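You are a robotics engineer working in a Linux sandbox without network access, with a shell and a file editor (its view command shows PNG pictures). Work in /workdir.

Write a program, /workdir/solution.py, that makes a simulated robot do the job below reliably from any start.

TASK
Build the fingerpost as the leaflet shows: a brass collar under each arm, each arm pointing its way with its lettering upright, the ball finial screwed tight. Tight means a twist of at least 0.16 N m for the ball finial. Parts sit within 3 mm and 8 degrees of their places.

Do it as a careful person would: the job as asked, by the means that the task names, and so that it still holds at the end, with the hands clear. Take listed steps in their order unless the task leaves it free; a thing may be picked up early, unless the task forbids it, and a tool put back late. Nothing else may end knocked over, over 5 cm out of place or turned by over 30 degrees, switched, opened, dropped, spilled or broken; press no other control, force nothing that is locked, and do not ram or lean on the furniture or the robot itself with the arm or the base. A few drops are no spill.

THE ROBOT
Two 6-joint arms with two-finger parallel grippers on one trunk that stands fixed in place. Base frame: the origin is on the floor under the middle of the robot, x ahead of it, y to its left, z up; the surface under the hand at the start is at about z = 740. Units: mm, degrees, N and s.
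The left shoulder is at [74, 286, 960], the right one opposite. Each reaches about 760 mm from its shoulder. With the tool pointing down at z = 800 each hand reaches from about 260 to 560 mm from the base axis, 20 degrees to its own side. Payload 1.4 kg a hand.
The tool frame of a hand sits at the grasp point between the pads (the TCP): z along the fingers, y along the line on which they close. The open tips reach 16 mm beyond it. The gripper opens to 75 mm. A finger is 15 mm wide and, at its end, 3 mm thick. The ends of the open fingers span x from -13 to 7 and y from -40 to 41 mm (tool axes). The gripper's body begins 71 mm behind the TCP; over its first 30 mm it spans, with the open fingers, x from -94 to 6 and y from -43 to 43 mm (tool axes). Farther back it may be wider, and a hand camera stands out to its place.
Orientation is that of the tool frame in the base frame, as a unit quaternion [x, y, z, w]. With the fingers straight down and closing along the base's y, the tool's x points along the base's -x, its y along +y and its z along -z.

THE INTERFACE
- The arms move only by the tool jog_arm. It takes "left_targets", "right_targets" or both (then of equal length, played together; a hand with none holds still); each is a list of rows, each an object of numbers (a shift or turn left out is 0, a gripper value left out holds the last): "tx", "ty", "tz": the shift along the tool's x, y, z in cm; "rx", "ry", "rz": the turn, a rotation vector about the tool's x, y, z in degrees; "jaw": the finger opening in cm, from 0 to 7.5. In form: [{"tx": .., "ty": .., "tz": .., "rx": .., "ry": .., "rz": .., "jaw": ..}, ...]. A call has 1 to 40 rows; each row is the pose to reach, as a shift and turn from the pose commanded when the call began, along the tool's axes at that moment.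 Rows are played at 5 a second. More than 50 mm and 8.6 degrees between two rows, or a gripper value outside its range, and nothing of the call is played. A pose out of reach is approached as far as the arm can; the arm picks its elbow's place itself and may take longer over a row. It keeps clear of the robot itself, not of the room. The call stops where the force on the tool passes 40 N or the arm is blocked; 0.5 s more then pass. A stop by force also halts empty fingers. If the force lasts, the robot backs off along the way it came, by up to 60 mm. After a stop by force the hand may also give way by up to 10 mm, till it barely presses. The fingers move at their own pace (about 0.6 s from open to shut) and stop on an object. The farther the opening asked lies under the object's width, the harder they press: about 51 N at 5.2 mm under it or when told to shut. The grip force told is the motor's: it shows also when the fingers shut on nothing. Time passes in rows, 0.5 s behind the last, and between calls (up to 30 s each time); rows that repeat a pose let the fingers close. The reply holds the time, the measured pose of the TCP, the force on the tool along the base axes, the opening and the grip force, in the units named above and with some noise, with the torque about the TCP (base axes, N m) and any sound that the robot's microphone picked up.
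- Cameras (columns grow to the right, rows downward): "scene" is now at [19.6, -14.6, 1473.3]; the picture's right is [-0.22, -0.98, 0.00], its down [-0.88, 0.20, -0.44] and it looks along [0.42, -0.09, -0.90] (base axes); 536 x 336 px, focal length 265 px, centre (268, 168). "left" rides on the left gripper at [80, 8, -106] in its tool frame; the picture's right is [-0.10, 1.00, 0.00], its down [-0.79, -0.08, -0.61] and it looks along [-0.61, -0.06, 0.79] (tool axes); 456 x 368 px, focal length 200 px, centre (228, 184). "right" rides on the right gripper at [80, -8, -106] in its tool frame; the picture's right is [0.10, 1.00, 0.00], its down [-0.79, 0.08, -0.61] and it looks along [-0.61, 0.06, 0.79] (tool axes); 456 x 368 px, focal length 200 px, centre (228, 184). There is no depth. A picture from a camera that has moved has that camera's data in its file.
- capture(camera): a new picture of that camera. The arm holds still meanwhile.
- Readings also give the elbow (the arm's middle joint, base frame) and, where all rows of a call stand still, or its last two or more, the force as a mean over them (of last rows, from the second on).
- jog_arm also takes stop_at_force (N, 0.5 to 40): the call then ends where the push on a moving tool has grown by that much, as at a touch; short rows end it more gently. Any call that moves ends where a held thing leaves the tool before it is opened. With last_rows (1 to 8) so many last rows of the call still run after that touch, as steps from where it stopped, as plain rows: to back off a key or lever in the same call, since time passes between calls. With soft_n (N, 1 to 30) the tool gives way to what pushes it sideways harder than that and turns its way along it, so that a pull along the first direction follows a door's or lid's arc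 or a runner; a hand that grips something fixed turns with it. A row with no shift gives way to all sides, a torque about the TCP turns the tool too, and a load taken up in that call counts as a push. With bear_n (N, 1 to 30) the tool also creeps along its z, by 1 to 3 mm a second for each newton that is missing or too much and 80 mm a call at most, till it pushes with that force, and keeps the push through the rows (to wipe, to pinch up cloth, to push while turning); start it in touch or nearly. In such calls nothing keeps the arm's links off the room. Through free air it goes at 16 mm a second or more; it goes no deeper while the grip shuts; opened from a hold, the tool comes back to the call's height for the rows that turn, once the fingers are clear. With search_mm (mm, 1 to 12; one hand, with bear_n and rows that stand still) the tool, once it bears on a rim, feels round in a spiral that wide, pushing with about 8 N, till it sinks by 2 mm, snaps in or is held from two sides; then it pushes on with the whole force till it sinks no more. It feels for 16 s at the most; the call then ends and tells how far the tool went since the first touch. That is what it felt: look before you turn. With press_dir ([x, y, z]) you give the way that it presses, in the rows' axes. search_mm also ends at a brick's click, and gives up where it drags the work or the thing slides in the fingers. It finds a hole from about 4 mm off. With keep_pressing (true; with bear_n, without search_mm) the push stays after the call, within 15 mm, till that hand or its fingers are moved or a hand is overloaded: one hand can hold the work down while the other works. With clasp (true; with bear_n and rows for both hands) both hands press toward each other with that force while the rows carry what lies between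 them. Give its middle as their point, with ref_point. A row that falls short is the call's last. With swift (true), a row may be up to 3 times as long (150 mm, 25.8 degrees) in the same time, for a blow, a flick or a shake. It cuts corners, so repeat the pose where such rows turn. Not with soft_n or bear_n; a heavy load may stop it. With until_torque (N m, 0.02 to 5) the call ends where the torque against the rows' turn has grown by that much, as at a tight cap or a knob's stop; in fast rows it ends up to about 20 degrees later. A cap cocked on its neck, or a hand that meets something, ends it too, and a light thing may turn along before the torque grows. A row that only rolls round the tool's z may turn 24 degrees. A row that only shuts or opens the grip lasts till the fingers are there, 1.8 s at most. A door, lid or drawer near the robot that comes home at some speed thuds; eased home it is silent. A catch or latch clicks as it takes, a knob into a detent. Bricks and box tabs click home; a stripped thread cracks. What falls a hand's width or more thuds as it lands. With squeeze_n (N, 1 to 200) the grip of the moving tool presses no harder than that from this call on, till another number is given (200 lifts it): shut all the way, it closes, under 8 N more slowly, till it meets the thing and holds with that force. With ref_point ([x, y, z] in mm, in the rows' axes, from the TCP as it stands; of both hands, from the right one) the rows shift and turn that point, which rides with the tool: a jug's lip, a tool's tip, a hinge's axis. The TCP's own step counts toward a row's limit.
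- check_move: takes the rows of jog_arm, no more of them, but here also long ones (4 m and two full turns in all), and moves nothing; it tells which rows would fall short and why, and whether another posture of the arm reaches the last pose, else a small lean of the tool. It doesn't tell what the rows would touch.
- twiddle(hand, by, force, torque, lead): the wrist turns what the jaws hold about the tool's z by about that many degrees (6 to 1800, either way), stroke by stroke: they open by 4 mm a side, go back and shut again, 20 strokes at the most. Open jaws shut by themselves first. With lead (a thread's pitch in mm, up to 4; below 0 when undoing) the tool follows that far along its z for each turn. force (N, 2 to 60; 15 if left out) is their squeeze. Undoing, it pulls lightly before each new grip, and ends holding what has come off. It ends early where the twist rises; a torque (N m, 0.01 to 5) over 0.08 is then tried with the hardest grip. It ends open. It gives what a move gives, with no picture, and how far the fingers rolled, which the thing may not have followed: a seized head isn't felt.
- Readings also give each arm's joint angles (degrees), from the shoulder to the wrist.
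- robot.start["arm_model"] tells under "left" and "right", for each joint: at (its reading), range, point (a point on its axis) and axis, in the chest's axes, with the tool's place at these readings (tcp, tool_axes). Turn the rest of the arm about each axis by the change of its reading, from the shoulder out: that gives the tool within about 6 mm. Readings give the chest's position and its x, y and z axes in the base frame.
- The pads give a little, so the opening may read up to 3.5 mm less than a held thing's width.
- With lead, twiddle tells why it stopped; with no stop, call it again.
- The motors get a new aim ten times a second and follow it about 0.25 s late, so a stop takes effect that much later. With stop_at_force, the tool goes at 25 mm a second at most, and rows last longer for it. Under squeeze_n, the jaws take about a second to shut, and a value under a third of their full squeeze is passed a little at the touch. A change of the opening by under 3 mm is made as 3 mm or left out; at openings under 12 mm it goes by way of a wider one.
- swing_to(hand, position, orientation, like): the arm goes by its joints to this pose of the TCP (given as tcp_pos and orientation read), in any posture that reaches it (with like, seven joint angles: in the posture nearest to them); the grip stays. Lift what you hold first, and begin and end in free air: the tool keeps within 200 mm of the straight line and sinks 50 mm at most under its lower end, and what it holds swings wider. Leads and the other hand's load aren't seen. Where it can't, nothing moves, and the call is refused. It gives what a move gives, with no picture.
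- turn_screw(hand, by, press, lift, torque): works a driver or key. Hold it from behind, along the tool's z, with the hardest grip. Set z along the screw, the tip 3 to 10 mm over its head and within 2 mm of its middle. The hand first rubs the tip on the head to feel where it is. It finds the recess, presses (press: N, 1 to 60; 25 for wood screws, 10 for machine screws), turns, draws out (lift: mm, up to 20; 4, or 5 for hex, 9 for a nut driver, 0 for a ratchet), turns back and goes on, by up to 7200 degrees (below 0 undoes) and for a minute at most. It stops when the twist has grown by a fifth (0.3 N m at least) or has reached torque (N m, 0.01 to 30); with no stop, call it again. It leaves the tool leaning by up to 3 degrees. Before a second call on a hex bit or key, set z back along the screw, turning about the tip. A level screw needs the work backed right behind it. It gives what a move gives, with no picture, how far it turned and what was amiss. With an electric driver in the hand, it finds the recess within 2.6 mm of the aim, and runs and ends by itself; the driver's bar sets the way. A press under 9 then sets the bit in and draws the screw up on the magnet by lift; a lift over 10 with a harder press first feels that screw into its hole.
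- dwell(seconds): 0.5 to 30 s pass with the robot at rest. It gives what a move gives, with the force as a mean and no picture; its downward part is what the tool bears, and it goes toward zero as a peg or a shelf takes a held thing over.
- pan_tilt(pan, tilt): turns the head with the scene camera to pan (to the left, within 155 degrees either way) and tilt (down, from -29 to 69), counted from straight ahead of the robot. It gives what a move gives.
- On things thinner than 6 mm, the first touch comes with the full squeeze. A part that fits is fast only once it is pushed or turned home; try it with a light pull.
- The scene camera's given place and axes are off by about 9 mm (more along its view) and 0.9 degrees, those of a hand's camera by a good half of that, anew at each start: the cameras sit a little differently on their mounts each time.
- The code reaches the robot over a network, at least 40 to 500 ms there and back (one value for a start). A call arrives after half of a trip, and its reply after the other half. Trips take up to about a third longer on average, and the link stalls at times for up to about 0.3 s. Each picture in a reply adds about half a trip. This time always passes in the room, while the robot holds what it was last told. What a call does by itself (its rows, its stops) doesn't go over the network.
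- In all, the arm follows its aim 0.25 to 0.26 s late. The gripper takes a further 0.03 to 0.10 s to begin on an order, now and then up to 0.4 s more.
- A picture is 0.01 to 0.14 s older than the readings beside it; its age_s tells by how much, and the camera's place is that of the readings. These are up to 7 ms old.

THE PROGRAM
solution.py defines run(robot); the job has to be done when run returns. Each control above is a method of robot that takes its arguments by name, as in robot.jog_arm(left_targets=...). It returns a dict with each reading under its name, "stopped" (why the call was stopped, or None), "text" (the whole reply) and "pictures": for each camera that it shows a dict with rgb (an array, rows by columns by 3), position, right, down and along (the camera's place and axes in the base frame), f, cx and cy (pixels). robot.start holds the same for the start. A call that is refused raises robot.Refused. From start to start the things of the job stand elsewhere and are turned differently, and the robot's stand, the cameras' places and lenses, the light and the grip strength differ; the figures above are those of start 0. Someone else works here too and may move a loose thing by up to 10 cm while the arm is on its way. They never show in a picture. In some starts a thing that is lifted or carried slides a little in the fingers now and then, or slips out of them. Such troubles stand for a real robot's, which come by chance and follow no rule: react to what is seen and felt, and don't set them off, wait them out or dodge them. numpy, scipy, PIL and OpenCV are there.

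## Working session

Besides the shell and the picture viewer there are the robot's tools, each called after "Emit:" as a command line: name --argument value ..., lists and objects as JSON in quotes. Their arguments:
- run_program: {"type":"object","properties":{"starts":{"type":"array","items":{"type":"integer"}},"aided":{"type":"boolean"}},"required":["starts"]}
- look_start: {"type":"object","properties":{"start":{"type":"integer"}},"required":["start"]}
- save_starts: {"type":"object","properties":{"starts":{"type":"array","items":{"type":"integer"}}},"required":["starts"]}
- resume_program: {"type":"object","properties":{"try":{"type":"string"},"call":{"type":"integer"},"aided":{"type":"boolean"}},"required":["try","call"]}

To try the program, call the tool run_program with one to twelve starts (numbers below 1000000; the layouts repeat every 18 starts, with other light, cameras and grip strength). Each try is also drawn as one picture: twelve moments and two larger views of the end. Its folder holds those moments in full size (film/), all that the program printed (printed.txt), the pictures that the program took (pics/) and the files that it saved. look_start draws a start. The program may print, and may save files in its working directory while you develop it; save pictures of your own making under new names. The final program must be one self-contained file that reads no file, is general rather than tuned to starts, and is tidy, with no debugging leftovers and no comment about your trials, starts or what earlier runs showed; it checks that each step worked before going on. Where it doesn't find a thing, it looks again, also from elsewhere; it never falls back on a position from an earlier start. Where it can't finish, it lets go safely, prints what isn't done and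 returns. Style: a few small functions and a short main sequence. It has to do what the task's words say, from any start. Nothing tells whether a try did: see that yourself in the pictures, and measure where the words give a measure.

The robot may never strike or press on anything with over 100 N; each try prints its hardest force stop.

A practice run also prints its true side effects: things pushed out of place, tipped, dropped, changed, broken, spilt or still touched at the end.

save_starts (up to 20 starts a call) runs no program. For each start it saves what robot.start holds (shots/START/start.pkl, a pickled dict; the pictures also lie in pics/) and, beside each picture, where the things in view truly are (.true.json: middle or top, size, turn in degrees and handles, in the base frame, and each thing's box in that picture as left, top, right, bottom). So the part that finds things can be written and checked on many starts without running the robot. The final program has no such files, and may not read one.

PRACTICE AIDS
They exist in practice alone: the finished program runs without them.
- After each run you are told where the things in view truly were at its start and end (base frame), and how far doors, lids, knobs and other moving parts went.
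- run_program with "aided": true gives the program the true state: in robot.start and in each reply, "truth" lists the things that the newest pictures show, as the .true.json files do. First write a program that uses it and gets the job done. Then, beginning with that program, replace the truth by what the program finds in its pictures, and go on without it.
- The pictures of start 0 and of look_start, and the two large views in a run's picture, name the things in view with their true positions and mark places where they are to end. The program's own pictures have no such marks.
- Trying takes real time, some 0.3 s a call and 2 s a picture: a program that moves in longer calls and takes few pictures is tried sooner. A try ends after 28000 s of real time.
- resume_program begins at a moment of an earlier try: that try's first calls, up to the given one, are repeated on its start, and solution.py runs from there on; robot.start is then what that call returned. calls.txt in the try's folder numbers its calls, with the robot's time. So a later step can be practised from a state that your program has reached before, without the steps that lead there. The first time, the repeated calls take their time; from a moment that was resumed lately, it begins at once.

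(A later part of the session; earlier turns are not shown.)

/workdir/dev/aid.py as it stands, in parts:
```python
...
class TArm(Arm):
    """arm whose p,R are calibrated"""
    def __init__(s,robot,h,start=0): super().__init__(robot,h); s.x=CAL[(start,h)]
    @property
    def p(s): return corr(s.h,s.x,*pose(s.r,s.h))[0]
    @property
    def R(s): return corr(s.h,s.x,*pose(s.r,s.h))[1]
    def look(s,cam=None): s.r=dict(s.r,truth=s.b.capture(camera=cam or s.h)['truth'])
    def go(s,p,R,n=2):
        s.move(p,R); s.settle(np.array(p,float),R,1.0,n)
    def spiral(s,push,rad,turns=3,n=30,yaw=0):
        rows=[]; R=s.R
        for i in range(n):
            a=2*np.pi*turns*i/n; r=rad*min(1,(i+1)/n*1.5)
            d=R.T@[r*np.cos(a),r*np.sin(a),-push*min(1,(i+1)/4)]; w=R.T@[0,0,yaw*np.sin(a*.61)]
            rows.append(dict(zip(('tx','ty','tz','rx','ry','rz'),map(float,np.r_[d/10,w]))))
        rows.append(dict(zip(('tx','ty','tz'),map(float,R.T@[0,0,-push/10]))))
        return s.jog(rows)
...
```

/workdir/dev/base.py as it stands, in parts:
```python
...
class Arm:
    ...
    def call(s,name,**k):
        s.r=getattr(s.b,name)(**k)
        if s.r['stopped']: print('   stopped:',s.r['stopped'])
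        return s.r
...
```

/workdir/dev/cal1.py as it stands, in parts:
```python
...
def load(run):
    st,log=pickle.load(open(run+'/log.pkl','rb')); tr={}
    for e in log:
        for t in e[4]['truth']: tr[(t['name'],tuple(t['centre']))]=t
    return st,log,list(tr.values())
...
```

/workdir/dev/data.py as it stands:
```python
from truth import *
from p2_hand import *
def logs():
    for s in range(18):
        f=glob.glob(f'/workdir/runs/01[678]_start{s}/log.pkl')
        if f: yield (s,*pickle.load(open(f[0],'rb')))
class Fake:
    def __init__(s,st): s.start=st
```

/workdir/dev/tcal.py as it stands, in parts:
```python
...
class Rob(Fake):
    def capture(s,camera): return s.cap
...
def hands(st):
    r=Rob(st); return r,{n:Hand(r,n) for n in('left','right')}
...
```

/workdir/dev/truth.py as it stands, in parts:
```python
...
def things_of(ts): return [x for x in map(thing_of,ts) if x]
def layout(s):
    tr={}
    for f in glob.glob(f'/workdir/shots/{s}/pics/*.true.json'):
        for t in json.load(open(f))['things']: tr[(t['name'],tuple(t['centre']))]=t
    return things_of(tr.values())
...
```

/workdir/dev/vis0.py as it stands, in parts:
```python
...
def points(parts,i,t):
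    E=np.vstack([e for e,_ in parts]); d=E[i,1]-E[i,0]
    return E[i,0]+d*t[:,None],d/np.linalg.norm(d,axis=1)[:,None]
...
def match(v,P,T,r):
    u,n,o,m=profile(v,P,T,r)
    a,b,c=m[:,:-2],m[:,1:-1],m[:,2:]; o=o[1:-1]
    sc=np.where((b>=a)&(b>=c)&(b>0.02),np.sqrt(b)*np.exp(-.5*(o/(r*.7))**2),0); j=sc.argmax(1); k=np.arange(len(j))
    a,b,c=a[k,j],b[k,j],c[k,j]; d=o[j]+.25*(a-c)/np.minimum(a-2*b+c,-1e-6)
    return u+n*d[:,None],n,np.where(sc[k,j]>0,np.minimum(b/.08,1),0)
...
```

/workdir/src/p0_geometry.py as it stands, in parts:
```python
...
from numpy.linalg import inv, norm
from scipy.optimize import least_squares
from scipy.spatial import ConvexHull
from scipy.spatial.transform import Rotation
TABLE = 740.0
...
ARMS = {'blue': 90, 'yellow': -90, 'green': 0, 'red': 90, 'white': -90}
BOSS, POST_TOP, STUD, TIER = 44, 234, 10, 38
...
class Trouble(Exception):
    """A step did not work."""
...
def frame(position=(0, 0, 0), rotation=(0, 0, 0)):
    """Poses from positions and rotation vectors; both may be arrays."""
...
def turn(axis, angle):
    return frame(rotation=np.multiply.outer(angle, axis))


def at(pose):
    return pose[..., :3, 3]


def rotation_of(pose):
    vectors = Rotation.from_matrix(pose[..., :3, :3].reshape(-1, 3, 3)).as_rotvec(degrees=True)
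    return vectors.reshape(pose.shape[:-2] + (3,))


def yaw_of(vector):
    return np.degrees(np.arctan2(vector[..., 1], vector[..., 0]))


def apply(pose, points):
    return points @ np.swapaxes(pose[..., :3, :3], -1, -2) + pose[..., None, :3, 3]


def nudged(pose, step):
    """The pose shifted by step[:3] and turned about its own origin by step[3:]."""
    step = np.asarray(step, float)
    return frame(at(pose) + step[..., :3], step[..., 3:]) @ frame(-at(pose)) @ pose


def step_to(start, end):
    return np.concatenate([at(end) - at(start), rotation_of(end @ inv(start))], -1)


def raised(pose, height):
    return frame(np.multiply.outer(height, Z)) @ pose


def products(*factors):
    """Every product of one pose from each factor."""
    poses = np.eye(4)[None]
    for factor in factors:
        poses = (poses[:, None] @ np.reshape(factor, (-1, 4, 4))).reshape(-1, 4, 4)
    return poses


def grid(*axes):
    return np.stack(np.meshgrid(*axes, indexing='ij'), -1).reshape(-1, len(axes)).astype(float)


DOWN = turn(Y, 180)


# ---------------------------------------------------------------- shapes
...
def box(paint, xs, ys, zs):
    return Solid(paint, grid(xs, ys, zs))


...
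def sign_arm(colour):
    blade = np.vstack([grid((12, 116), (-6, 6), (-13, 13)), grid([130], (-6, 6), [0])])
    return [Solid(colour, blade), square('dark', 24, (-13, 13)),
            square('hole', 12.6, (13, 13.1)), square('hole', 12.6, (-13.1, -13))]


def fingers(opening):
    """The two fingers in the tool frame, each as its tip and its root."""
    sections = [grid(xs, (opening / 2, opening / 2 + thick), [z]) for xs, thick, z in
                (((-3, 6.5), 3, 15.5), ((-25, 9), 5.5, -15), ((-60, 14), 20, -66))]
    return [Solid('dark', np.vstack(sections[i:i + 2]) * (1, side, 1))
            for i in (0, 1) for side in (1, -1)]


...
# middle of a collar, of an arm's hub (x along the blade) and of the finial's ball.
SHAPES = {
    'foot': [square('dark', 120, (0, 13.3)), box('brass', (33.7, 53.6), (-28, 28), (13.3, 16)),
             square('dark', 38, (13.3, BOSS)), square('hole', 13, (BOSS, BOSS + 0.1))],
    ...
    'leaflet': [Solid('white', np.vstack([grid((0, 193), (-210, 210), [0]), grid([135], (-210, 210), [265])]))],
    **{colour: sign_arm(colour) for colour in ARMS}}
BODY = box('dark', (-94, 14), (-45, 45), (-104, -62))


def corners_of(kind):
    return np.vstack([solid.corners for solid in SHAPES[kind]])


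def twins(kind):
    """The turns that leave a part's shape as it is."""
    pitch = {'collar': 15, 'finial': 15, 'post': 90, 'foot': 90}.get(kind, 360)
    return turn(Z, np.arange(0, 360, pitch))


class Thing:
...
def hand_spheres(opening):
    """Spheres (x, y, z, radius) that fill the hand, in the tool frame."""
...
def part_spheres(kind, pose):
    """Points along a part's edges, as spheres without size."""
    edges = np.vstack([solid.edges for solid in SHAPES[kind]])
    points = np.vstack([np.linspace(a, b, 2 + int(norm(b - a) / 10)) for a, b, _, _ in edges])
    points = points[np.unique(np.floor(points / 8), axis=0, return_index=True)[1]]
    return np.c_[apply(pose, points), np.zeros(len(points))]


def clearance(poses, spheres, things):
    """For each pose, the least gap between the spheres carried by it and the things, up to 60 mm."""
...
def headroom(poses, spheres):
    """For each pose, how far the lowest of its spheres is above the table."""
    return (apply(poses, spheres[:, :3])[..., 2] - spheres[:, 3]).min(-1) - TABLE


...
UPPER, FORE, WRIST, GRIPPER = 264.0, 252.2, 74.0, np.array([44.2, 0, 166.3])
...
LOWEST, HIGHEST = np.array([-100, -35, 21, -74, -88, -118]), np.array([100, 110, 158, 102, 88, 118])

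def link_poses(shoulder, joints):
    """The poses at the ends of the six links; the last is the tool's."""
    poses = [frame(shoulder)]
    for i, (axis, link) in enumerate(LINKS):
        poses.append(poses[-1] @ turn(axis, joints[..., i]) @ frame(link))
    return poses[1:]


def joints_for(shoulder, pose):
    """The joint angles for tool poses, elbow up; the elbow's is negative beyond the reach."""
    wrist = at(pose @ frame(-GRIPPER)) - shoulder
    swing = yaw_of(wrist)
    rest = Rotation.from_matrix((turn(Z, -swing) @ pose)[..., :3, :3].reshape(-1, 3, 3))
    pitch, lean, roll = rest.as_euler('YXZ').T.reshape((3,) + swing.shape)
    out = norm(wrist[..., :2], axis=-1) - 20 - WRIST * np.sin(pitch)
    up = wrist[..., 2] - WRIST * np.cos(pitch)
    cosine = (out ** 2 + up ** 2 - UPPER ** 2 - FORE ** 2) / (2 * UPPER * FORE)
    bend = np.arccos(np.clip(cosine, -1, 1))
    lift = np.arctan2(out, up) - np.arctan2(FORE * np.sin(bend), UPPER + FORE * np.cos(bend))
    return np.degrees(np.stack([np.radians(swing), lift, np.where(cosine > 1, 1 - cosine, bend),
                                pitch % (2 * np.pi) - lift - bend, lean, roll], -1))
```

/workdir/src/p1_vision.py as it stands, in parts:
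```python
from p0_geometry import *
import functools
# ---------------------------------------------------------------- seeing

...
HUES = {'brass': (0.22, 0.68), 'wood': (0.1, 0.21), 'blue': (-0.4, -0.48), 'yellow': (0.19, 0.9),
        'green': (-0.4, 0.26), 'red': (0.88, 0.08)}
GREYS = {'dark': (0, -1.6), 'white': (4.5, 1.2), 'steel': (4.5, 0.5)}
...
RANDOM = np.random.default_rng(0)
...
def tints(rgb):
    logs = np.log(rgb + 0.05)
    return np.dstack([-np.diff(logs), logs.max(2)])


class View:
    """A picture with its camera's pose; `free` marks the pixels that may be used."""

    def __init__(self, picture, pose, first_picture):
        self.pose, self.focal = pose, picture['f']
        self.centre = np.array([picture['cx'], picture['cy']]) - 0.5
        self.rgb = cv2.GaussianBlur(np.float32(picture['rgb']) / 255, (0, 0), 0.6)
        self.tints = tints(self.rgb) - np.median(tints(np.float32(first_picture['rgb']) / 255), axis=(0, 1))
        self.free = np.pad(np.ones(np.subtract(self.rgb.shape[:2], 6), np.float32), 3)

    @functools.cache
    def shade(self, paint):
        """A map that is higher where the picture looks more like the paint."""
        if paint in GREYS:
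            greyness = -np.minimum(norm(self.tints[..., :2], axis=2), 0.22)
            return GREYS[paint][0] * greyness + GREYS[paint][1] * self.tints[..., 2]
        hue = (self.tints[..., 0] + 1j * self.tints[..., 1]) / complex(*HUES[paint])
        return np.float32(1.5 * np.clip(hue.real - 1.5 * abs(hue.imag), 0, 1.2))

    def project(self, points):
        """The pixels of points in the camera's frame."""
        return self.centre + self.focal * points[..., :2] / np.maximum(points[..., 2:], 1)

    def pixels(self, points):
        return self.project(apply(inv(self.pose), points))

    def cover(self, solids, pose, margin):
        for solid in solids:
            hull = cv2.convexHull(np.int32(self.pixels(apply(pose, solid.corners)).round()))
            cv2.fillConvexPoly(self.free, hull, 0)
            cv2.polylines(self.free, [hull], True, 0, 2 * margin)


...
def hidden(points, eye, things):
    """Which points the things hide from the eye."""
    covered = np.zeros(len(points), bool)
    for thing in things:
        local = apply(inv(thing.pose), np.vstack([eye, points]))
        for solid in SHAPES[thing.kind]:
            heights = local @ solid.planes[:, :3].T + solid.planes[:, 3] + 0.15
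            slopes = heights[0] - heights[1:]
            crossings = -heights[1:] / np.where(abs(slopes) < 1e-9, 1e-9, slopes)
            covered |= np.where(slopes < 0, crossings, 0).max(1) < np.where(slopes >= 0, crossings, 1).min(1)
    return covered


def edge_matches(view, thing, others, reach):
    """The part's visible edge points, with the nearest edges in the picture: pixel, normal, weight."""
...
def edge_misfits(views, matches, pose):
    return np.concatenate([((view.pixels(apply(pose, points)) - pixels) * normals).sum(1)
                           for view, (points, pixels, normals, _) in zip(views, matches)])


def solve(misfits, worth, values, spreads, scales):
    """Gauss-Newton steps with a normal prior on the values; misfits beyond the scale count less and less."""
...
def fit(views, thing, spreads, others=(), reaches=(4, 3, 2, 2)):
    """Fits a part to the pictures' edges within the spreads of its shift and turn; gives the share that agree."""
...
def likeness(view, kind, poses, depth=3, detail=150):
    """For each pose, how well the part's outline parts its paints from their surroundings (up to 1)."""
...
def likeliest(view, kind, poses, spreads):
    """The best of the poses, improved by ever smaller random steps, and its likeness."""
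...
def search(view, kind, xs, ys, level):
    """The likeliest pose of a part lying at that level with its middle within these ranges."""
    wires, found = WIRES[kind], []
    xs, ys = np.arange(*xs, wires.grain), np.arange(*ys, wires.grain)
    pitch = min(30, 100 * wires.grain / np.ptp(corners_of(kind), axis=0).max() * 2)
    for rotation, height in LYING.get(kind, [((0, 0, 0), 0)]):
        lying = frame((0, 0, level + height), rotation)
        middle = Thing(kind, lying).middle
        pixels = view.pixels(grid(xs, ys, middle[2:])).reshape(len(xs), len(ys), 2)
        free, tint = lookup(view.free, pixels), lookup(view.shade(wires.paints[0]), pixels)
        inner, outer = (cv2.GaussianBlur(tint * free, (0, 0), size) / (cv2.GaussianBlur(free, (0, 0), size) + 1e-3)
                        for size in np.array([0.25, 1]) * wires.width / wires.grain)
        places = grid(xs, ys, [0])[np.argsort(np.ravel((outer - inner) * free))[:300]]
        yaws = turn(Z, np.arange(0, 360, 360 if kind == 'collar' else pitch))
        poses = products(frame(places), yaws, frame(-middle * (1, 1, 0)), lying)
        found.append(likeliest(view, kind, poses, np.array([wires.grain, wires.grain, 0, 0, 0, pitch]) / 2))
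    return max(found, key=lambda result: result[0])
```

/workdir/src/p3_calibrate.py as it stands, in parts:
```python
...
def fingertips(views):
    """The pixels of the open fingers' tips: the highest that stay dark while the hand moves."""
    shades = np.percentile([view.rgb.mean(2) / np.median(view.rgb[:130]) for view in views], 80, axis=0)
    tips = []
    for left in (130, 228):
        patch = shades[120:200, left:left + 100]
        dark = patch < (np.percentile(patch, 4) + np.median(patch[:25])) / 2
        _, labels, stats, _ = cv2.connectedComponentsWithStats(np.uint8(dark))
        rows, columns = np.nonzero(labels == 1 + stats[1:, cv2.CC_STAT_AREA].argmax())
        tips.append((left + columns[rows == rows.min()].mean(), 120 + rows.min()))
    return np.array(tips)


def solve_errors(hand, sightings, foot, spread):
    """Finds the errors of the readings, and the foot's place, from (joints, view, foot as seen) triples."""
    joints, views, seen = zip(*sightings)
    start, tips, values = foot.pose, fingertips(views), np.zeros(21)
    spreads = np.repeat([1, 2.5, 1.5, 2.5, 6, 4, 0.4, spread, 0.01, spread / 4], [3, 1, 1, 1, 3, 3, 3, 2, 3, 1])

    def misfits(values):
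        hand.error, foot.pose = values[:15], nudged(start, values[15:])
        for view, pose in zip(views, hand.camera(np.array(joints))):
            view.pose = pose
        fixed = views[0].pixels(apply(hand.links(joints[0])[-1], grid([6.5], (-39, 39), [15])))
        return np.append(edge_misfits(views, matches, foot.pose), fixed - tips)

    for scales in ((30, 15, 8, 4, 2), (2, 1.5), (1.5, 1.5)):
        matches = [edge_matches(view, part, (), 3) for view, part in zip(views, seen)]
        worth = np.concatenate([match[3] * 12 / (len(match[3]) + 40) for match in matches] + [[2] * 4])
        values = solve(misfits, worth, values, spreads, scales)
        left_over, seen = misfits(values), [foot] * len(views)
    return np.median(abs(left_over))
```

View /workdir/dev/m0.png

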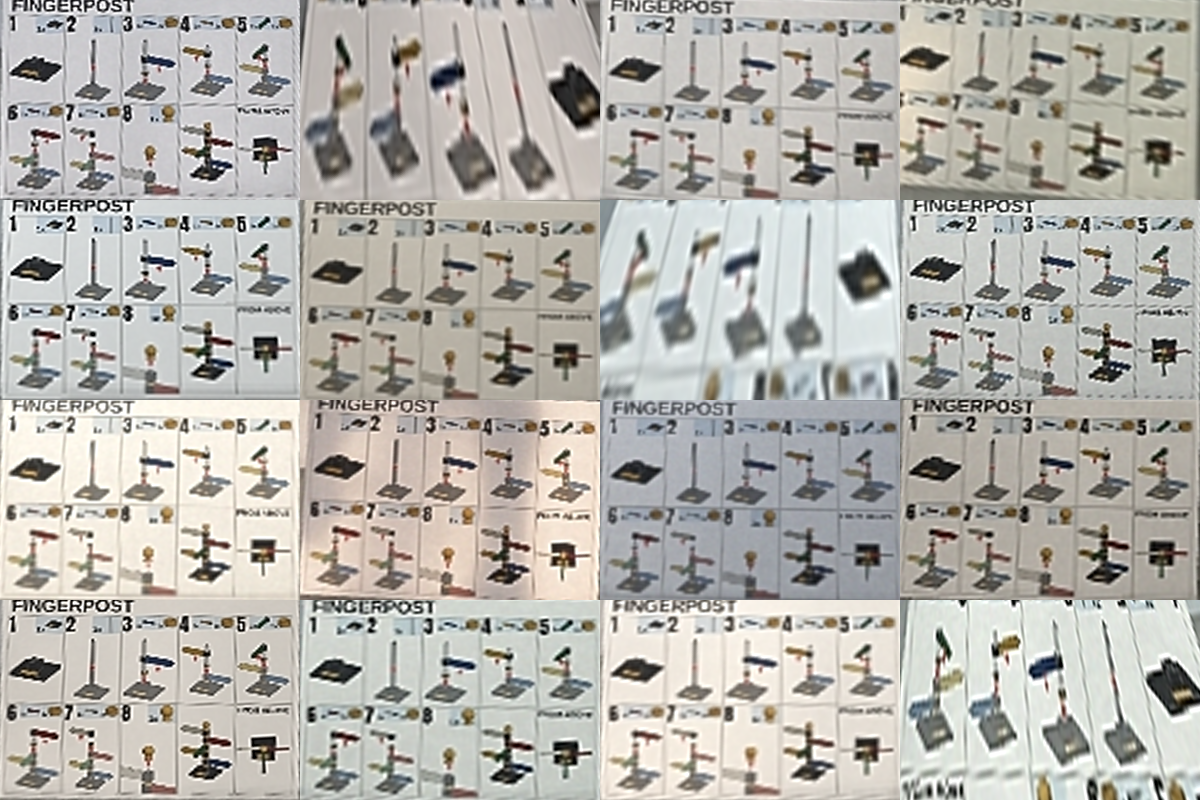

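```bash
cd /workdir/src; cp -r ../src ../dev/src_old; python - <<'E'
import re
s=open('p0_geometry.py').read()
s=s.replace("from scipy.optimize import least_squares\n","")
s=s.replace('''def link_poses(shoulder, joints):
    """The poses at the ends of the six links; the last is the tool's."""
    poses = [frame(shoulder)]''','''def link_poses(shoulder, joints):
    """The poses at the ends of the six links; the last is the tool's."""
    poses = [shoulder]''')
s=s.replace('''    wrist = at(pose @ frame(-GRIPPER)) - shoulder
''','''    pose = inv(shoulder) @ pose
    wrist = at(pose @ frame(-GRIPPER))
''')
s=s.replace('''DOWN = turn(Y, 180)

''','''def leaning(headings, leans):
    """The tool pointing down, leaning toward each heading by each angle."""
    return products(turn(Z, headings), turn(Y, 180 - np.array(leans)))

''')
s=s.replace('''SHAPES = {
''','''BODY = box('dark', (-94, 14), (-45, 45), (-104, -62))
SHAPES = {
''').replace('''    **{colour: sign_arm(colour) for colour in ARMS}}
BODY = box('dark', (-94, 14), (-45, 45), (-104, -62))
''','''    'hand': fingers(75) + [BODY, box('dark', (-90, 102), (-30, 30), (-130, -98)),
                           box('dark', (-90, 0), (-45, 45), (-210, -104))],
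    **{colour: sign_arm(colour) for colour in ARMS}}
''')
s=s.replace('''    for thing in things:
        local = apply(inv(thing.pose), points)
        for solid in SHAPES[thing.kind]:
            outside''','''    for thing in things:
        corners = apply(thing.pose, corners_of(thing.kind))
        if np.any(points.min((0, 1)) > corners.max(0) + 80) or np.any(points.max((0, 1)) < corners.min(0) - 80):
            continue
        local = apply(inv(thing.pose), points)
        for solid in SHAPES[thing.kind]:
            outside''')
open('p0_geometry.py','w').write(s)
s=open('p1_vision.py').read()
s=s.replace("import functools\n","")
s=s.replace('''3)

    @functools.cache
    def shade(self, paint):
        """A map that is higher where the picture looks more like the paint."""
        if paint in GREYS:
            greyness = -np.minimum(norm(self.tints[..., :2], axis=2), 0.22)
            return GREYS[paint][0] * greyness + GREYS[paint][1] * self.tints[..., 2]
        hue = (self.tints[..., 0] + 1j * self.tints[..., 1]) / complex(*HUES[paint])
        return np.float32(1.5 * np.clip(hue.real - 1.5 * abs(hue.imag), 0, 1.2))
''','''3)
        self.shades = {}

    def shade(self, paint):
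        """A map that is higher where the picture looks more like the paint."""
        if paint in GREYS and paint not in self.shades:
            greyness = -np.minimum(norm(self.tints[..., :2], axis=2), 0.22)
            self.shades[paint] = GREYS[paint][0] * greyness + GREYS[paint][1] * self.tints[..., 2]
        elif paint not in self.shades:
            hue = (self.tints[..., 0] + 1j * self.tints[..., 1]) / complex(*HUES[paint])
            self.shades[paint] = np.float32(1.5 * np.clip(hue.real - 1.5 * abs(hue.imag), 0, 1.2))
        return self.shades[paint]
''')
s=s.replace('''        yaws = turn(Z, np.arange(0, 360, 360 if kind == 'collar' else pitch))
''','''        widest = {'leaflet': 50, 'tray': 30, 'collar': 0 if height < 10 else 90}.get(kind, 180)
        yaws = turn(Z, np.arange(-widest, widest + 1, pitch))
''')
open('p1_vision.py','w').write(s)
E
cat > p2_hand.py <<'E'
from p1_vision import *
# ---------------------------------------------------------------- one arm with its hand

FOREARM = np.array([(0, 0, z, 42) for z in np.linspace(-FORE, 0, 6)] + [(0, 0, 30, 42)])
# What the readings leave out: six joint offsets, the shoulder's shift and turn, the camera's shift and turn.
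USUAL_ERROR = np.array([0, 1.4, -0.2, 0, 0, 0, 0, 0, 1.7, 0, -1.1, 0, 0, 0, 0, 0, 0, 0])
ERROR_SPREAD = np.array([0.3, 0.2, 0.3, 1.7, 1.2, 2.5, 5, 3, 1.5, 0.12, 0.2, 0.2, 3.3, 3.3, 5.3, 0.3, 0.3, 0.3])


def camera_pose(picture):
    axes = np.transpose([picture['right'], picture['down'], picture['along']])
    return frame(picture['position'], Rotation.from_matrix(axes).as_rotvec(degrees=True))


class Hand:
    """An arm, moved in true poses: its readings are corrected by the calibration in `error`."""

    def __init__(self, robot, name):
        self.robot, self.name = robot, name
        self.note(robot.start)
        self.side = 1 if name == 'left' else -1
        self.shoulder = frame((60, 300 * self.side, 960))
        self.error, self.calibrated = USUAL_ERROR, False
        self.mount = inv(self.read_pose) @ camera_pose(robot.start['pictures'][name])
        self.held = None  # a Thing, posed in the tool frame

    def note(self, reply):
        position, orientation, self.opening, self.force, self.moment = (
            np.array(reply[f'{self.name}_{key}'])
            for key in ('tcp_pos', 'orientation', 'gripper_width', 'contact_force', 'moment'))
        self.read_pose = frame(position, Rotation.from_quat(orientation).as_rotvec(degrees=True))

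    @property
    def joints(self):
        return joints_for(self.shoulder, self.read_pose)

    @property
    def pose(self):
        return self.links(self.joints)[-1]

    def links(self, joints):
        return link_poses(nudged(self.shoulder, self.error[6:12]), joints + self.error[:6])

    def joints_for(self, poses):
        return joints_for(nudged(self.shoulder, self.error[6:12]), poses) - self.error[:6]

    def camera(self, joints):
        return self.links(joints)[-1] @ self.mount @ frame(self.error[12:15], self.error[15:])

    def look(self):
        """A picture of the hand's camera, with the hand's own pixels covered."""
        picture = self.robot.capture(camera=self.name)['pictures'][self.name]
        self.read_pose = camera_pose(picture) @ inv(self.mount)
        view = View(picture, self.camera(self.joints), self.robot.start['pictures'][self.name])
        view.cover(fingers(self.opening) + [BODY], self.pose, 3 if self.calibrated else 16)
        return view

    def strain(self, poses):
        """A cost for being near the joints' limits; infinite out of reach."""
        joints = self.joints_for(poses)
        slack = np.minimum(joints - LOWEST, HIGHEST - joints)
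        return np.where(slack.min(-1) > 4, np.exp(-np.maximum(slack, 0) / 10).sum(-1), np.inf)

    def gaps(self, joints, things, opening=None):
        """The room round the hand, its load and the forearm at these joint angles."""
        links, spheres = self.links(joints), hand_spheres(opening or self.opening)
        if self.held:
            spheres = np.vstack([spheres, part_spheres(self.held.kind, self.held.pose)])
        return np.min([clearance(links[5], spheres, things), headroom(links[5], spheres),
                       clearance(links[2], FOREARM, things)], 0)

    def jog(self, rows, **options):
        reply = self.robot.jog_arm(**{self.name + '_targets': rows}, **options)
        self.note(reply)
        if reply['stopped']:
            raise Trouble(reply['stopped'])

    def jaw(self, opening, squeeze=200):
        self.jog([{'jaw': min(opening, 75) / 10}], squeeze_n=squeeze)

    def play(self, read_poses):
        """Plays poses as rows, counted from the measured pose, which undoes the sag."""
        local = inv(self.read_pose) @ read_poses
        rows = np.c_[at(local) / 10, rotation_of(local)].tolist()
        self.jog([dict(zip(('tx', 'ty', 'tz', 'rx', 'ry', 'rz'), row)) for row in rows])

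    def path(self, stations, pace=32):
        """Joint angles from here through the stations, one row apart."""
        path = [self.joints]
        for station in stations:
            poses = link_poses(self.shoulder, np.linspace(path[-1], station, 9))[-1]
            steps = step_to(poses[:-1], poses[1:])
            rows = 8 * max(norm(steps[:, :3], axis=1).max() / pace, norm(steps[:, 3:], axis=1).max() / 6.5)
            path += list(np.linspace(path[-1], station, int(rows) + 2)[1:])
        return np.array(path[1:])

    def follow(self, path):
        for piece in np.array_split(path, 1 + len(path) // 24):
            self.play(link_poses(self.shoulder, piece)[-1])

    def trace(self, poses):
        """Goes through poses that lie close together, in one call."""
        self.play(link_poses(self.shoulder, self.path(self.joints_for(poses)))[-1])

    def move(self, pose, pace=12):
        """A straight move."""
        step = step_to(self.pose, pose)
        shares = np.linspace(0, 1, int(norm(step[:3]) / pace) + 2)[1:]
        self.follow(self.path(self.joints_for(nudged(self.pose, np.outer(shares, step)))))

    def settle(self, pose, within=1.0, tries=5):
        for _ in range(tries):
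            step = step_to(self.pose, pose)
            if norm(step[:3]) < within and norm(step[3:]) < within:
                break
            self.move(pose)

    def travel(self, pose, things):
        """Goes to a pose through free air, by a detour where the direct way is not clear."""
        start, end = self.joints, self.joints_for(pose)
        ends = self.gaps(np.array([start, end]), things)
        routes = [[end]]
        for spread in np.linspace(5, 35, 200):
            shares = np.sort(RANDOM.random(1 + int(RANDOM.random() < spread / 30)))
            stations = start + np.outer(shares, end - start) + RANDOM.normal(0, spread, (len(shares), 6))
            routes.append([*np.clip(stations, LOWEST + 8, HIGHEST - 8), end])
        for route in routes:
            fine = self.path(route, 12)
            rows = np.arange(len(fine))
            wanted = np.minimum(25, np.minimum(ends[0] + rows, ends[1] + rows[::-1]) - 1)
            if np.all(self.gaps(fine, things) >= wanted):
                return self.follow(self.path(route))
        raise Trouble('no free way for the arm')
E
cat > p3_bench.py <<'E'
from p2_hand import *
# ---------------------------------------------------------------- what is where

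LOOSE = [*ARMS, 'post', 'finial'] + ['collar'] * len(ARMS)
HEADINGS = np.arange(-180, 180, 15)


def refit(view, thing, others, slack):
    """Corrects a resting part that may be off by about `slack`; gives the share of its edges that agree."""
    spreads = np.array([slack, slack, 0, 0, 0, slack / 5])
    guesses = nudged(thing.pose, RANDOM.normal(0, 1, (int(40 * slack), 6)) * spreads)
    start = likeliest(view, thing.kind, guesses, spreads / 3)[1]
    pivot = frame(at(start) if thing.kind == 'finial' else Thing(thing.kind, start).middle)
    turns = {'finial': range(0, 360, 30), 'post': (0, 180), 'collar': [0], 'foot': [0]}.get(thing.kind, (0, -4, 4))
    rivals = [Thing(thing.kind, pose) for pose in (thing.pose, *products(pivot, turn(Z, turns), inv(pivot), start))]
    shares = [fit([view], rival, [3, 3, 1.5, 1, 1, 5], others, (3, 2, 2)) for rival in rivals]
    if max(shares) > 0.6:
        thing.pose = rivals[np.argmax(shares)].pose
    return max(shares)


class Bench:
    """The two hands and all that is known of the things on the table."""

    def __init__(self, robot):
        self.robot = robot
        self.hands = self.right, self.left = Hand(robot, 'right'), Hand(robot, 'left')
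        self.fixed, self.loose, self.built, self.mistaken = [], [], [], []
        self.head_error = np.zeros(3)

    def things(self, hand=None, but=None):
        """What stands in a hand's way, the other hand included."""
        others = [Thing('hand', other.pose) for other in self.hands if hand and other is not hand]
        return [thing for thing in self.fixed + self.loose + self.built if thing is not but] + others

    def level(self, point):
        """The height of the table or of the tray's floor under a point."""
        inside = [np.all(abs(apply(inv(tray.pose), point[None])[0, :2]) < (160, 115))
                  for tray in self.fixed if tray.kind == 'tray']
        return TABLE + 4 * any(inside)

    def park(self, *hands):
        for hand in hands or self.hands:
            home = hand.shoulder @ turn(Z, 45 * hand.side) @ frame((310, 0, 25)) @ leaning(0, 12)[0]
            if norm(at(hand.pose) - at(home)) > 40:
                hand.travel(home, self.things(hand))

    def overview(self, pan):
        self.park()
        self.robot.pan_tilt(pan=pan, tilt=52)
        picture = self.robot.capture(camera='scene')['pictures']['scene']
        return View(picture, frame(self.head_error) @ camera_pose(picture), self.robot.start['pictures']['scene'])

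    def spot(self, view, kind, width=620):
        """The likeliest place of a thing in the head's picture; its pixels are then used up."""
        level = TABLE + {'post': 12, 'leaflet': 0, 'tray': 0, 'foot': 0}.get(kind, 3)
        score, pose = search(view, kind, (180, 900), (-width, width), level)
        dbg('spot', kind, round(score, 2), at(pose))  # dev
        view.cover(SHAPES[kind], pose, 1)
        return Thing(kind, pose)

    def survey(self, pan=0):
        """Finds with the head's camera all that has not been built in yet."""
        view, built = self.overview(pan), [thing.kind for thing in self.built]
        if not self.fixed:
            self.fixed = [self.spot(view, kind) for kind in ('leaflet', 'tray', 'tray')]
            view.free[3:-3, 3:-3] = 1
        for thing in self.fixed[:1] + self.built + self.mistaken:
            view.cover(SHAPES[thing.kind], thing.pose, 2)
        kinds = ['foot', *LOOSE]
        for kind in built:
            kinds.remove(kind)
        self.loose = [self.spot(view, kind, 620 + 4 * abs(pan)) for kind in kinds]

    def vantages(self, hand, point, offsets, leans=range(-10, 56, 5)):
        """The free poses that have the point at one of the offsets in the tool frame, with their strain."""
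        poses = products(frame(point), leaning(HEADINGS, leans), frame(-np.array(offsets)))
        poses = poses[np.isfinite(hand.strain(poses))]
        if len(poses):
            poses = poses[hand.gaps(hand.joints_for(poses), self.things(hand)) > 30]
        if not len(poses):
            raise Trouble('no place to look from')
        return poses, hand.strain(poses)

    def look_at(self, hand, point, distance=100):
        """A picture of the point, from as steeply above as is easy."""
        poses, strain = self.vantages(hand, point, [(x, 0, distance) for x in (30, 60, 90)])
        seen = apply(inv(poses), point[None])[:, 0]
        hand.travel(poses[np.argmin(strain + abs(poses[:, 2, 0] + 0.15) + seen[:, 0] / 150)], self.things(hand))
        return hand.look()

    def locate(self, thing):
        """Measures a loose part and its neighbours with the nearer hand's camera; False if it is not there."""
        hand = self.hands[int(thing.middle[1] > 0)]
        view = self.look_at(hand, thing.middle, 170 if thing.kind == 'post' else 100)
        middle, others = thing.middle, self.things(but=thing)
        for reach in (30, 130):
            level = self.level(middle) + (8 if thing.kind == 'post' and self.level(middle) > TABLE else 0)
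            score, pose = search(view, thing.kind, middle[0] + (-reach, reach), middle[1] + (-reach, reach), level)
            found = Thing(thing.kind, pose)
            share = refit(view, found, self.built, 3)
            dbg('locate', thing.kind, reach, round(score, 2), round(share, 2), error=found)  # dev
            if score > 0.35 and share > 0.6:
                break
            for other in others:
                if other.kind in LOOSE:
                    view.cover(SHAPES[other.kind], other.pose, 4)
        else:
            return False
        thing.pose = found.pose
        for other in self.fixed + self.loose:
            if other is not thing and clearance(frame([thing.middle]), np.zeros((1, 4)), [other])[0] < 60:
                share = refit(view, other, [thing, *self.built], 8)
                dbg('  beside', other.kind, round(share, 2), error=other)  # dev
        return True

    def find(self, kind):
        """A loose part of this kind, measured; if it is not where it was, the table is searched again."""
        for pan in (0, 25, -25, 0, None):
            parts = [thing for thing in self.loose if thing.kind == kind]
            thing = min(parts, key=lambda part: abs(part.middle[1]))
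            if self.locate(thing):
                return thing
            self.mistaken.append(thing)
            if pan is not None:
                self.survey(pan)
        self.mistaken = []
        raise Trouble(f'no {kind} part in sight')
E
cat > p4_calibrate.py <<'E'
from p3_bench import *
# ---------------------------------------------------------------- calibration

def fingertips(views):
    """The pixels of the open fingers' tips: the highest that stay dark while the hand moves."""
    shades = np.percentile([view.rgb.mean(2) / np.median(view.rgb[:130]) for view in views], 80, axis=0)
    tips = []
    for left in (130, 228):
        patch = shades[120:200, left:left + 100]
        dark = patch < (np.percentile(patch, 4) + np.median(patch[:25])) / 2
        _, labels, stats, _ = cv2.connectedComponentsWithStats(np.uint8(dark))
        rows, columns = np.nonzero(labels == 1 + stats[1:, cv2.CC_STAT_AREA].argmax())
        tips.append((left + columns[rows == rows.min()].mean(), 120 + rows.min()))
    return np.array(tips)


def solve_errors(hand, sightings, foot, spread):
    """Finds the errors of the readings, and the foot's place, from (joints, view, foot as seen) triples."""
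    joints, views, seen = zip(*sightings)
    start, tips, values = foot.pose, fingertips(views), np.zeros(24)
    spreads = np.append(ERROR_SPREAD, [spread, spread, 0.01, 0.01, 0.01, spread / 4])

    def misfits(values):
        hand.error, foot.pose = USUAL_ERROR + values[:18], nudged(start, values[18:])
        for view, pose in zip(views, hand.camera(np.array(joints))):
            view.pose = pose
        fixed = views[0].pixels(apply(hand.links(joints[0])[-1], grid([6.5], (-39, 39), [15])))
        return np.append(edge_misfits(views, matches, foot.pose), fixed - tips)

    for scales in ((30, 15, 8, 4, 2), (2, 1.5), (1.5, 1.5)):
        matches = [edge_matches(view, part, (), 3) for view, part in zip(views, seen)]
        worth = np.concatenate([match[3] * 12 / (len(match[3]) + 40) for match in matches] + [[2] * 4])
        values = solve(misfits, worth, values, spreads, scales)
        left_over, seen = misfits(values), [foot] * len(views)
    return np.median(abs(left_over))


def varied(joints, count):
    """The indices of postures that differ much from each other, in the order of the wrist's roll."""
    chosen = [RANDOM.integers(len(joints))]
    while len(chosen) < count:
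        chosen.append(norm((joints[:, None] - joints[chosen]) * (2, 1, 1, 1, 1, 0.7), axis=2).min(1).argmax())
    return sorted(set(chosen), key=lambda index: joints[index, 5])


def calibrate(bench, hand):
    """Looks at the foot from many postures to learn where the hand and its camera truly are."""
    foot = next(thing for thing in bench.loose if thing.kind == 'foot')
    first, spotted, sightings = not any(other.calibrated for other in bench.hands), at(foot.pose), []
    poses, strain = bench.vantages(hand, foot.middle, [(30, 0, 120), (60, 0, 110), (50, 0, 180)], range(-10, 41, 10))
    joints = hand.joints_for(poses)
    easy = (joints[:, 2] > 38) & (strain < 0.3) & (abs(joints[:, 5]) < 85)
    for index in varied(joints[easy], 8):
        hand.travel(poses[easy][index], bench.things(hand))
        view = hand.look()
        guesses = nudged(foot.pose, RANDOM.normal(0, 1, (1500, 6)) * [20, 20, 8, 0, 0, 4])
        seen = Thing('foot', likeliest(view, 'foot', guesses, np.array([5, 5, 5, 1.5, 1.5, 2]))[1])
        share = fit([view], seen, [10, 10, 10, 5, 5, 5], reaches=(6, 4, 3, 2, 2))
        dbg('cal', hand.joints, round(share, 2), step_to(foot.pose, seen.pose))  # dev
        if share > 0.5:
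            sightings.append((hand.joints, view, seen))
    if len(sightings) < 5:
        raise Trouble('the foot is not where it was')
    residual = solve_errors(hand, sightings, foot, 15 if first else 0.3)
    dbg('calibrated', hand.name, round(residual, 2), hand.error, error=foot)  # dev
    if residual > 1:
        raise Trouble('the pictures of the foot do not agree')
    hand.calibrated = True
    if first:
        plates = [sum(likeness(view, 'foot', foot.pose @ twins('foot')) for _, view, _ in sightings)]
        dbg('plates', np.round(plates, 2).tolist())  # dev
        foot.pose = foot.pose @ twins('foot')[np.argmax(plates)]
        bench.head_error += at(foot.pose) - spotted
        for thing in bench.things(but=foot):
            thing.pose = frame(at(foot.pose) - spotted) @ thing.pose
E
rm p3_calibrate.py
```

```text
(no output)
```

```bash
cd /workdir/src; python - <<'E'
s=open('p0_geometry.py').read()
s=s.replace('''        for solid in SHAPES[thing.kind]:
            outside''','''        for solid in SHAPES[thing.kind][thing.kind == 'tray':]:  # a tray's floor counts as table
            outside''')
open('p0_geometry.py','w').write(s)
s=open('p2_hand.py').read()
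s=s.replace("def gaps(self, joints, things, opening=None):","def gaps(self, joints, things):").replace("hand_spheres(opening or self.opening)","hand_spheres(self.opening)")
open('p2_hand.py','w').write(s)
s=open('p3_bench.py').read()
s=s.replace('''        self.loose = [self.spot(view, kind, 620 + 4 * abs(pan)) for kind in kinds]
''','''        self.loose = [self.spot(view, kind, 620 + 4 * abs(pan)) for kind in kinds]
        if len(self.fixed) == 3:
            post = self.loose[kinds.index('post')]
            self.fixed.append(Thing('rests', frame(post.middle - 18 * Z, yaw_of(post.pose[:3, 2]) * Z)))
''')
open('p3_bench.py','w').write(s)
E
cat > p5_plan.py <<'E'
from p4_calibrate import *
# ---------------------------------------------------------------- choosing grips

SPARE, LIFT = 22, 45  # the opening beyond a part's width; the height of the way down to it


class Grips:
    """The ways to hold a kind of part: tool poses in its frame, widths, and whether it can be fitted so."""

    def __init__(self, kind):
        around, sides = np.arange(-180, 180, 5), range(0, 360, 90)
        blade = grid((45, 75, 100), [0], [0])
        rolled = products(leaning(HEADINGS, around[::2]), turn(X, (-45, -25, 25, 45)))
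        families = {  # width, points held, turns, depth of the point between the fingers, fit for building
            'foot': [(38, 33 * Z, leaning(sides, range(0, 41, 5)), 5, True)],
            'post': [(12, -135 * Z, leaning(sides, around), depth, True) for depth in (6, 12)],
            'collar': [(26, 0 * Z, leaning(HEADINGS, around), 13.5, True)],
            'finial': [(32, 0 * Z, leaning(HEADINGS, around), 6, True), (32, 0 * Z, rolled, 6, False)],
        }.get(kind, [(24, 0 * Z, leaning((0, 180), around), 6, True), (12, blade, leaning((0, 180), around), 6, False),
                     (26, blade, turn(X, 90) @ leaning((0, 180), around), 7, False)])
        rows = []
        for width, points, turns, depth, fit_for_building in families:
            poses = products(frame(points), turns, frame((-1, 0, -depth)))
            free = clearance(poses, hand_spheres(width + 12), [Thing(kind, np.eye(4))]) > 5
            rows += [(pose, width, fit_for_building) for pose in poses[free]]
        self.poses, self.widths, building = map(np.array, zip(*rows))
        lean = np.degrees(np.arccos(np.clip(-self.poses[:, 2, 2], -1, 1)))
        best = {'post': 72, 'foot': 20}.get(kind, 30)
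        suits = building & (self.poses[:, 2, 0] <= 0.01) & (abs(lean - best) < 21)
        self.building_cost = np.where(suits, ((lean - best) / 15) ** 2, np.inf)


def efforts(bench, tools, widths, things, level, rise=LIFT):
    """For each hand and tool pose, the cost of gripping there after coming down by `rise`."""
    costs = np.full((2, len(tools)), np.inf)
    for number, hand in enumerate(bench.hands):
        for width in np.unique(widths):
            spheres = np.vstack([hand_spheres(width + SPARE), hand_spheres(width + 6)])
            index = np.flatnonzero((widths == width) & (tools[:, 2, 2] < 0))
            index = index[headroom(tools[index], spheres) > level - TABLE - 0.5]
            index = index[headroom(tools[index], spheres[spheres[:, 3] > 5]) > level - TABLE + 10]
            if len(index):
                strain = hand.strain(raised(tools[index, None], np.array([0, rise]))).max(1)
                index, strain = index[np.isfinite(strain)], strain[np.isfinite(strain)]
            if len(index):
                forearms = hand.links(hand.joints_for(tools[index]))[2]
                gaps = np.min([clearance(tools[index], spheres, things), clearance(forearms, FOREARM, things) / 2,
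                               clearance(tools[index], spheres[spheres[:, 3] > 5], things) / 2 - 2,
                               clearance(raised(tools[index], rise), spheres, things) - 5], 0)
                costs[number, index] = np.where(gaps > 0.5, strain + 4 * np.exp(-abs(gaps) / 4), np.inf)
    return costs


def resting_places(bench, thing, count=70):
    """Some poses in which a part could be put down on the bare table."""
    stances = {'foot': [((0, 0, 0), 0)], 'finial': LYING['finial']}.get(thing.kind) or LYING[thing.kind][:1]
    if thing.kind in ARMS and thing.pose[2, 2] < 0.7:
        stances = stances + [((0, -90, 0), 12)]
    places = [place for place in grid(np.arange(bench.edge + 40, 600, 20), np.arange(-460, 461, 20), [TABLE])
              if bench.level(place) == TABLE]
    poses = []
    for rotation, height in stances:
        stance = frame(height * Z, rotation)
        centred = frame(-Thing(thing.kind, stance).middle * (1, 1, 0)) @ stance
        some = frame(places, np.outer(RANDOM.uniform(0, 360, len(places)), Z)) @ centred
        room = clearance(some, part_spheres(thing.kind, np.eye(4)), bench.things(but=thing))
        poses += [some[i] for i in np.argsort(RANDOM.uniform(0, 30, len(some)) - room)[:count] if room[i] > 15]
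    return poses


def plan(bench, thing, goals, rise):
    """The next move on a part's way to a goal: hand, tool pose, grip, width, target, and whether that is the goal.

    Where no grip suits both ends, the way leads by resting places; a part that can't be reached squarely is
    taken askew, and turns as the fingers close.
    """
    grips, things = Grips(thing.kind), bench.things(but=thing)
    usable = np.isfinite(grips.building_cost)
    targets, costs = list(goals), np.full((len(goals), 2, len(usable)), np.inf, np.float32)
    for cost, goal in zip(costs, goals):
        cost[:, usable] = grips.building_cost[usable] + efforts(
            bench, goal @ grips.poses[usable], grips.widths[usable], things, TABLE, rise)

    def taking(skew):
        tools = raised(thing.pose @ grips.poses @ skew, norm(rotation_of(skew)) / 6)
        return tools, efforts(bench, tools, grips.widths, things, bench.level(thing.middle)) + (
            norm(rotation_of(skew)) / 10) ** 2

    starts = [taking(np.eye(4))]
    if np.min(starts[0][1] + costs.min(0)) > 6:
        rests = resting_places(bench, thing)
        staging = np.float32([efforts(bench, rest @ grips.poses, grips.widths, things, TABLE) for rest in rests])
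        targets, onward = targets + rests, costs.min(0)
        for _ in range(2):
            via_rests = staging + (4 + (staging + onward).min((1, 2)))[:, None, None]
            onward = np.minimum(onward, via_rests.min(0))
        costs = np.concatenate([costs, via_rests])
        if np.min(starts[0][1] + onward) > 20 and thing.kind not in ('collar', 'finial'):
            skews = grid(np.arange(-36, 37, 12), [0], np.arange(-36, 37, 12))
            starts += [taking(skew) for skew in frame(rotation=skews[norm(skews, axis=1) < 44])]
    totals = np.array([cost for _, cost in starts]) + costs.min(0)
    start, hand, grip = np.unravel_index(totals.argmin(), totals.shape)
    if not np.isfinite(totals.min()):
        raise Trouble(f'no way to take the {thing.kind} part')
    target = costs[:, hand, grip].argmin()
    dbg('plan', thing.kind, 'hand', hand, 'cost %.1f' % totals.min(), 'skew', start, 'w', grips.widths[grip], 'final' if target < len(goals) else 'stage', at(targets[target]), 'q', bench.hands[hand].joints_for(starts[start][0][grip]), bench.hands[hand].joints_for(targets[target] @ grips.poses[grip]))  # dev
    return (bench.hands[hand], starts[start][0][grip], grips.poses[grip], grips.widths[grip], targets[target],
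            target < len(goals))
E
python - <<'E'
s=open('/workdir/src/p3_bench.py').read()
s=s.replace('''    def level(self, point):''','''    @property
    def edge(self):
        """The x from which on there is surely table."""
        return min(thing.middle[0] for thing in self.fixed if thing.kind == 'tray') - 160

    def level(self, point):''')
open('/workdir/src/p3_bench.py','w').write(s)
E
cat > ../dev/tplan.py <<'E'
from data import *
import builtins,time
builtins.dbg=lambda *a,**k:print('   ',*a)
from p5_plan import *
def full(s,st,log):
    cap=log[0][3]; T=things_of(cap['truth'] if isinstance(cap['truth'],list) else cap['truth']['things'])
    b=Bench(Fake(st)); L=layout(s); cams=pickle.load(open('/workdir/dev/scenecams.pkl','rb'))
    v=View(cap['pictures']['scene'],cams[s],st['pictures']['scene'])
    b.fixed=[Thing('leaflet',search(v,'leaflet',(180,900),(-620,620),TABLE)[1])]+[t for t in T if t.kind=='tray']
    b.loose=[t for t in T if t.kind not in('tray','leaflet')]
    f=[t for t in b.loose if t.kind=='finial'][0]; f.pose=search(v,'finial',f.middle[0]+(-20,20),f.middle[1]+(-20,20),b.level(f.middle))[1]
    return b
if __name__=='__main__':
  for s,st,log in logs():
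    if sys.argv[1:] and str(s) not in sys.argv[1:]: continue
    b=full(s,st,log); print('start',s,'leaflet',at(b.fixed[0].pose),yaw_of(b.fixed[0].pose[:3,0]).round())
    def go(kind,goals,rise,seat=None):
        t=min([t for t in b.loose if t.kind==kind],key=lambda t:abs(t.middle[1]))
        for k in range(4):
            t0=time.time()
            try: h,tool,grip,w,target,fin=plan(b,t,goals,rise)
            except Trouble as e: print('   !!!!',e); target=goals[0]; break
            t.pose=target
            if time.time()-t0>3: print('      %.0fs'%(time.time()-t0))
            if fin: break
        b.loose.remove(t); b.built.append(t); t.pose=target if seat is None else frame((0,0,seat-at(target)[2]))@target; return t
    foot=go('foot',products(frame((max(385,b.edge+60),0,TABLE)),twins('foot')),45)
    post=go('post',products(raised(foot.pose,POST_TOP),twins('post')),50)
    top=at(post.pose)[2]
    for i,(c,a) in enumerate(ARMS.items()):
        z=TABLE+BOSS+TIER*i
        r=max(z+6+3,top+6-55); go('collar',products(frame((0,0,r-TABLE))@foot.pose,twins('collar')),top+30-r,z+6)
        r=max(z+25+3,top+13-55); go(c,products(frame((0,0,r-TABLE))@foot.pose@turn(Z,a)),top+37-r,z+25)
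    go('finial',products(raised(post.pose,32),twins('finial')),20)
E
cd ../dev; export OMP_NUM_THREADS=1; time python tplan.py 0 14
```

```text
start 0 leaflet [608. -91. 740.] -7.0
    plan foot hand 0 cost 0.0 skew 0 w 38 final [385.   0. 740.] q [27.3 33.3 96.6 30.3  3.7 11.7] [44.2 42.1 79.9 43.  13.  42.6]
    plan post hand 0 cost 0.3 skew 0 w 12 final [385.   0. 974.] q [-5.9 45.8 82.1 66.9  1.6 -5.7] [ 61.4  30.4 120.2 -30.7  57.5  26.9]
    plan collar hand 0 cost 3.1 skew 0 w 26 final [385.   0. 925.] q [ 11.7  55.   63.5  72.1  33.3 108.9] [48.9 20.8 78.3 55.9 24.9 43.6]
    plan blue hand 1 cost 3.0 skew 0 w 24 final [385.   0. 932.] q [ -3.   38.6  92.1  48.7 -29.9 -88.9] [-37.7  25.6  69.9  64.7  23.9  48. ]
    plan collar hand 0 cost 2.1 skew 0 w 26 final [385.   0. 925.] q [ -9.6  34.8 105.5   4.6   0.4   0.2] [48.9 20.8 78.3 55.9 24.9 43.6]
    plan yellow hand 1 cost 4.5 skew 0 w 24 final [385.   0. 932.] q [ 14.6  13.8 132.5  40.2  18.6 109.7] [-40.9  32.   58.4  75.8  15.7  47.2]
    plan collar hand 0 cost 2.1 skew 0 w 26 final [385.   0. 925.] q [-11.   27.5 113.2  25.   26.9  60.6] [47.3 23.8 72.6 61.9 20.8 43.5]
    plan green hand 1 cost 2.7 skew 0 w 24 final [385.   0. 932.] q [ -5.4  67.7  38.2  57.7 -31.3 -60.8] [-48.5  21.4  77.3  56.  -24.7 -43.1]
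    plan collar hand 0 cost 2.1 skew 0 w 26 final [385.   0. 925.] q [-25.8  22.3 121.3  30.   29.9  77.5] [47.3 23.8 72.6 61.9 20.8 43.5]
    plan red hand 1 cost 3.0 skew 0 w 24 final [385.   0. 932.] q [ -2.9  20.8 123.7  34.8 -29.9 -88.7] [-37.7  25.6  69.9  64.7  23.9  48. ]
    plan collar hand 0 cost 1.2 skew 0 w 26 final [385.   0. 945.] q [-21.1  29.4 110.4  21.3  24.2  49.8] [42.1 17.9 77.4 54.3 -2.1 -2.1]
    plan white hand 1 cost 1.7 skew 0 w 24 final [385.   0. 964.] q [ 13.3  34.1 100.7  54.8  28.3 109.7] [-37.6  25.3  63.   71.8  24.   48.1]
    plan finial hand 0 cost 4.9 skew 0 w 32 stage [ 279. -140.  766.] q [-20.1  41.2  91.5  14.4  14.7  37.6] [  9.6  53.   90.9  72.5 -30.6  61.2]
      64s
    plan finial hand 1 cost 0.1 skew 0 w 32 final [ 385.    0. 1006.] q [-61.3  44.3  80.   27.3  13.   21.4] [-42.   18.9  63.6  67.1   2.1   2.2]
      5s
start 14 leaflet [768.9  41.2 740. ] -9.0
    plan foot hand 1 cost 0.0 skew 0 w 38 final [385.   0. 740.] q [-18.5  50.4  65.1  45.6  -6.9 -20.4] [-44.2  42.1  79.9  43.  -13.  -42.6]
    plan post hand 0 cost 1.4 skew 0 w 12 final [385.   0. 974.] q [14.1 69.7 33.9 86.2 -2.   9.9] [ 61.6  35.6 121.4 -45.7  59.7  19.6]
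    plan collar hand 0 cost 2.1 skew 0 w 26 final [385.   0. 925.] q [ 22.2  52.7  68.9  36.1 -28.3 -49.1] [48.9 20.8 78.3 55.9 24.9 43.6]
    plan blue hand 1 cost 6.8 skew 0 w 12 stage [374.9 160.8 753. ] q [ 6.  58.6 53.5 67.8 -0.1 96. ] [ -5.8  47.5  76.1  56.3   0.1 -47.4]
      3s
    plan blue hand 1 cost 2.4 skew 0 w 24 final [385.   0. 932.] q [-31.4  29.7 109.8  30.8 -28.  -70.8] [-37.7  25.6  69.9  64.7  23.9  48. ]
    plan collar hand 0 cost 2.8 skew 0 w 26 final [385.   0. 925.] q [14.1 63.6 48.1 33.4  4.4  6.8] [48.9 20.8 78.3 55.9 24.9 43.6]
    plan yellow hand 1 cost 2.9 skew 0 w 24 final [385.   0. 932.] q [ 26.1  29.8 108.8  26.9 -27.2 -60.4] [-37.7  25.6  69.9  64.7  23.9  48. ]
    plan collar hand 0 cost 2.1 skew 0 w 26 final [385.   0. 925.] q [  9.2  36.4 101.8   8.3  11.3  16.9] [48.9 20.8 78.3 55.9 24.9 43.6]
    plan green hand 1 cost 18.3 skew 35 w 12 stage [598.  200.6 753. ] q [ -6.4  75.9  33.   29.6 -38.4 -78.9] [-16.3  36.3 111.5 -11.6 -11.6 -12.3]
      4s
    plan green hand 1 cost 2.3 skew 0 w 24 final [385.   0. 932.] q [-11.5  56.6  60.9  33.   -5.8 -10.7] [-46.9  24.3  71.7  62.1 -20.7 -43.1]
    plan collar hand 0 cost 2.1 skew 0 w 26 final [385.   0. 925.] q [ 3.1 40.7 90.  26.7 20.3 40. ] [47.3 23.8 72.6 61.9 20.8 43.5]
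    plan red hand 1 cost 6.8 skew 0 w 12 stage [340.7 230.7 753. ] q [ 7.9 36.5 95.8 47.6 -0.2 97.9] [ -6.3  47.8  75.6  56.5   0.1 -15.3]
      4s
    plan red hand 1 cost 2.5 skew 0 w 24 final [385.   0. 932.] q [-18.2  16.6 135.9   0.2 -12.9 -24.1] [-37.7  25.6  69.9  64.7  23.9  48. ]
    plan collar hand 0 cost 1.2 skew 0 w 26 final [385.   0. 945.] q [  5.2  32.1 104.4  35.5  28.9  74.1] [42.1 17.9 77.4 54.3 -2.1 -2.1]
    plan white hand 1 cost 1.2 skew 0 w 24 final [385.   0. 964.] q [ 19.5  48.1  74.2  46.5 -28.5 -67.7] [-37.6  25.3  63.   71.8  24.   48.1]
    plan finial hand 0 cost 8.0 skew 0 w 32 stage [ 479. -440.  766.] q [  14.3   72.1   37.2   56.9   27.3 -104.2] [-28.2  35.3 115.8 -14.6 -36.2 -52. ]
      46s
    plan finial hand 0 cost 0.1 skew 0 w 32 final [ 385.    0. 1006.] q [-22.7  38.2  91.8  27.  -19.5 -39. ] [42.  18.9 63.6 67.1 -2.1 -2.2]
      4s
real	2m33.122s
user	2m26.741s
sys	0m4.757s
```

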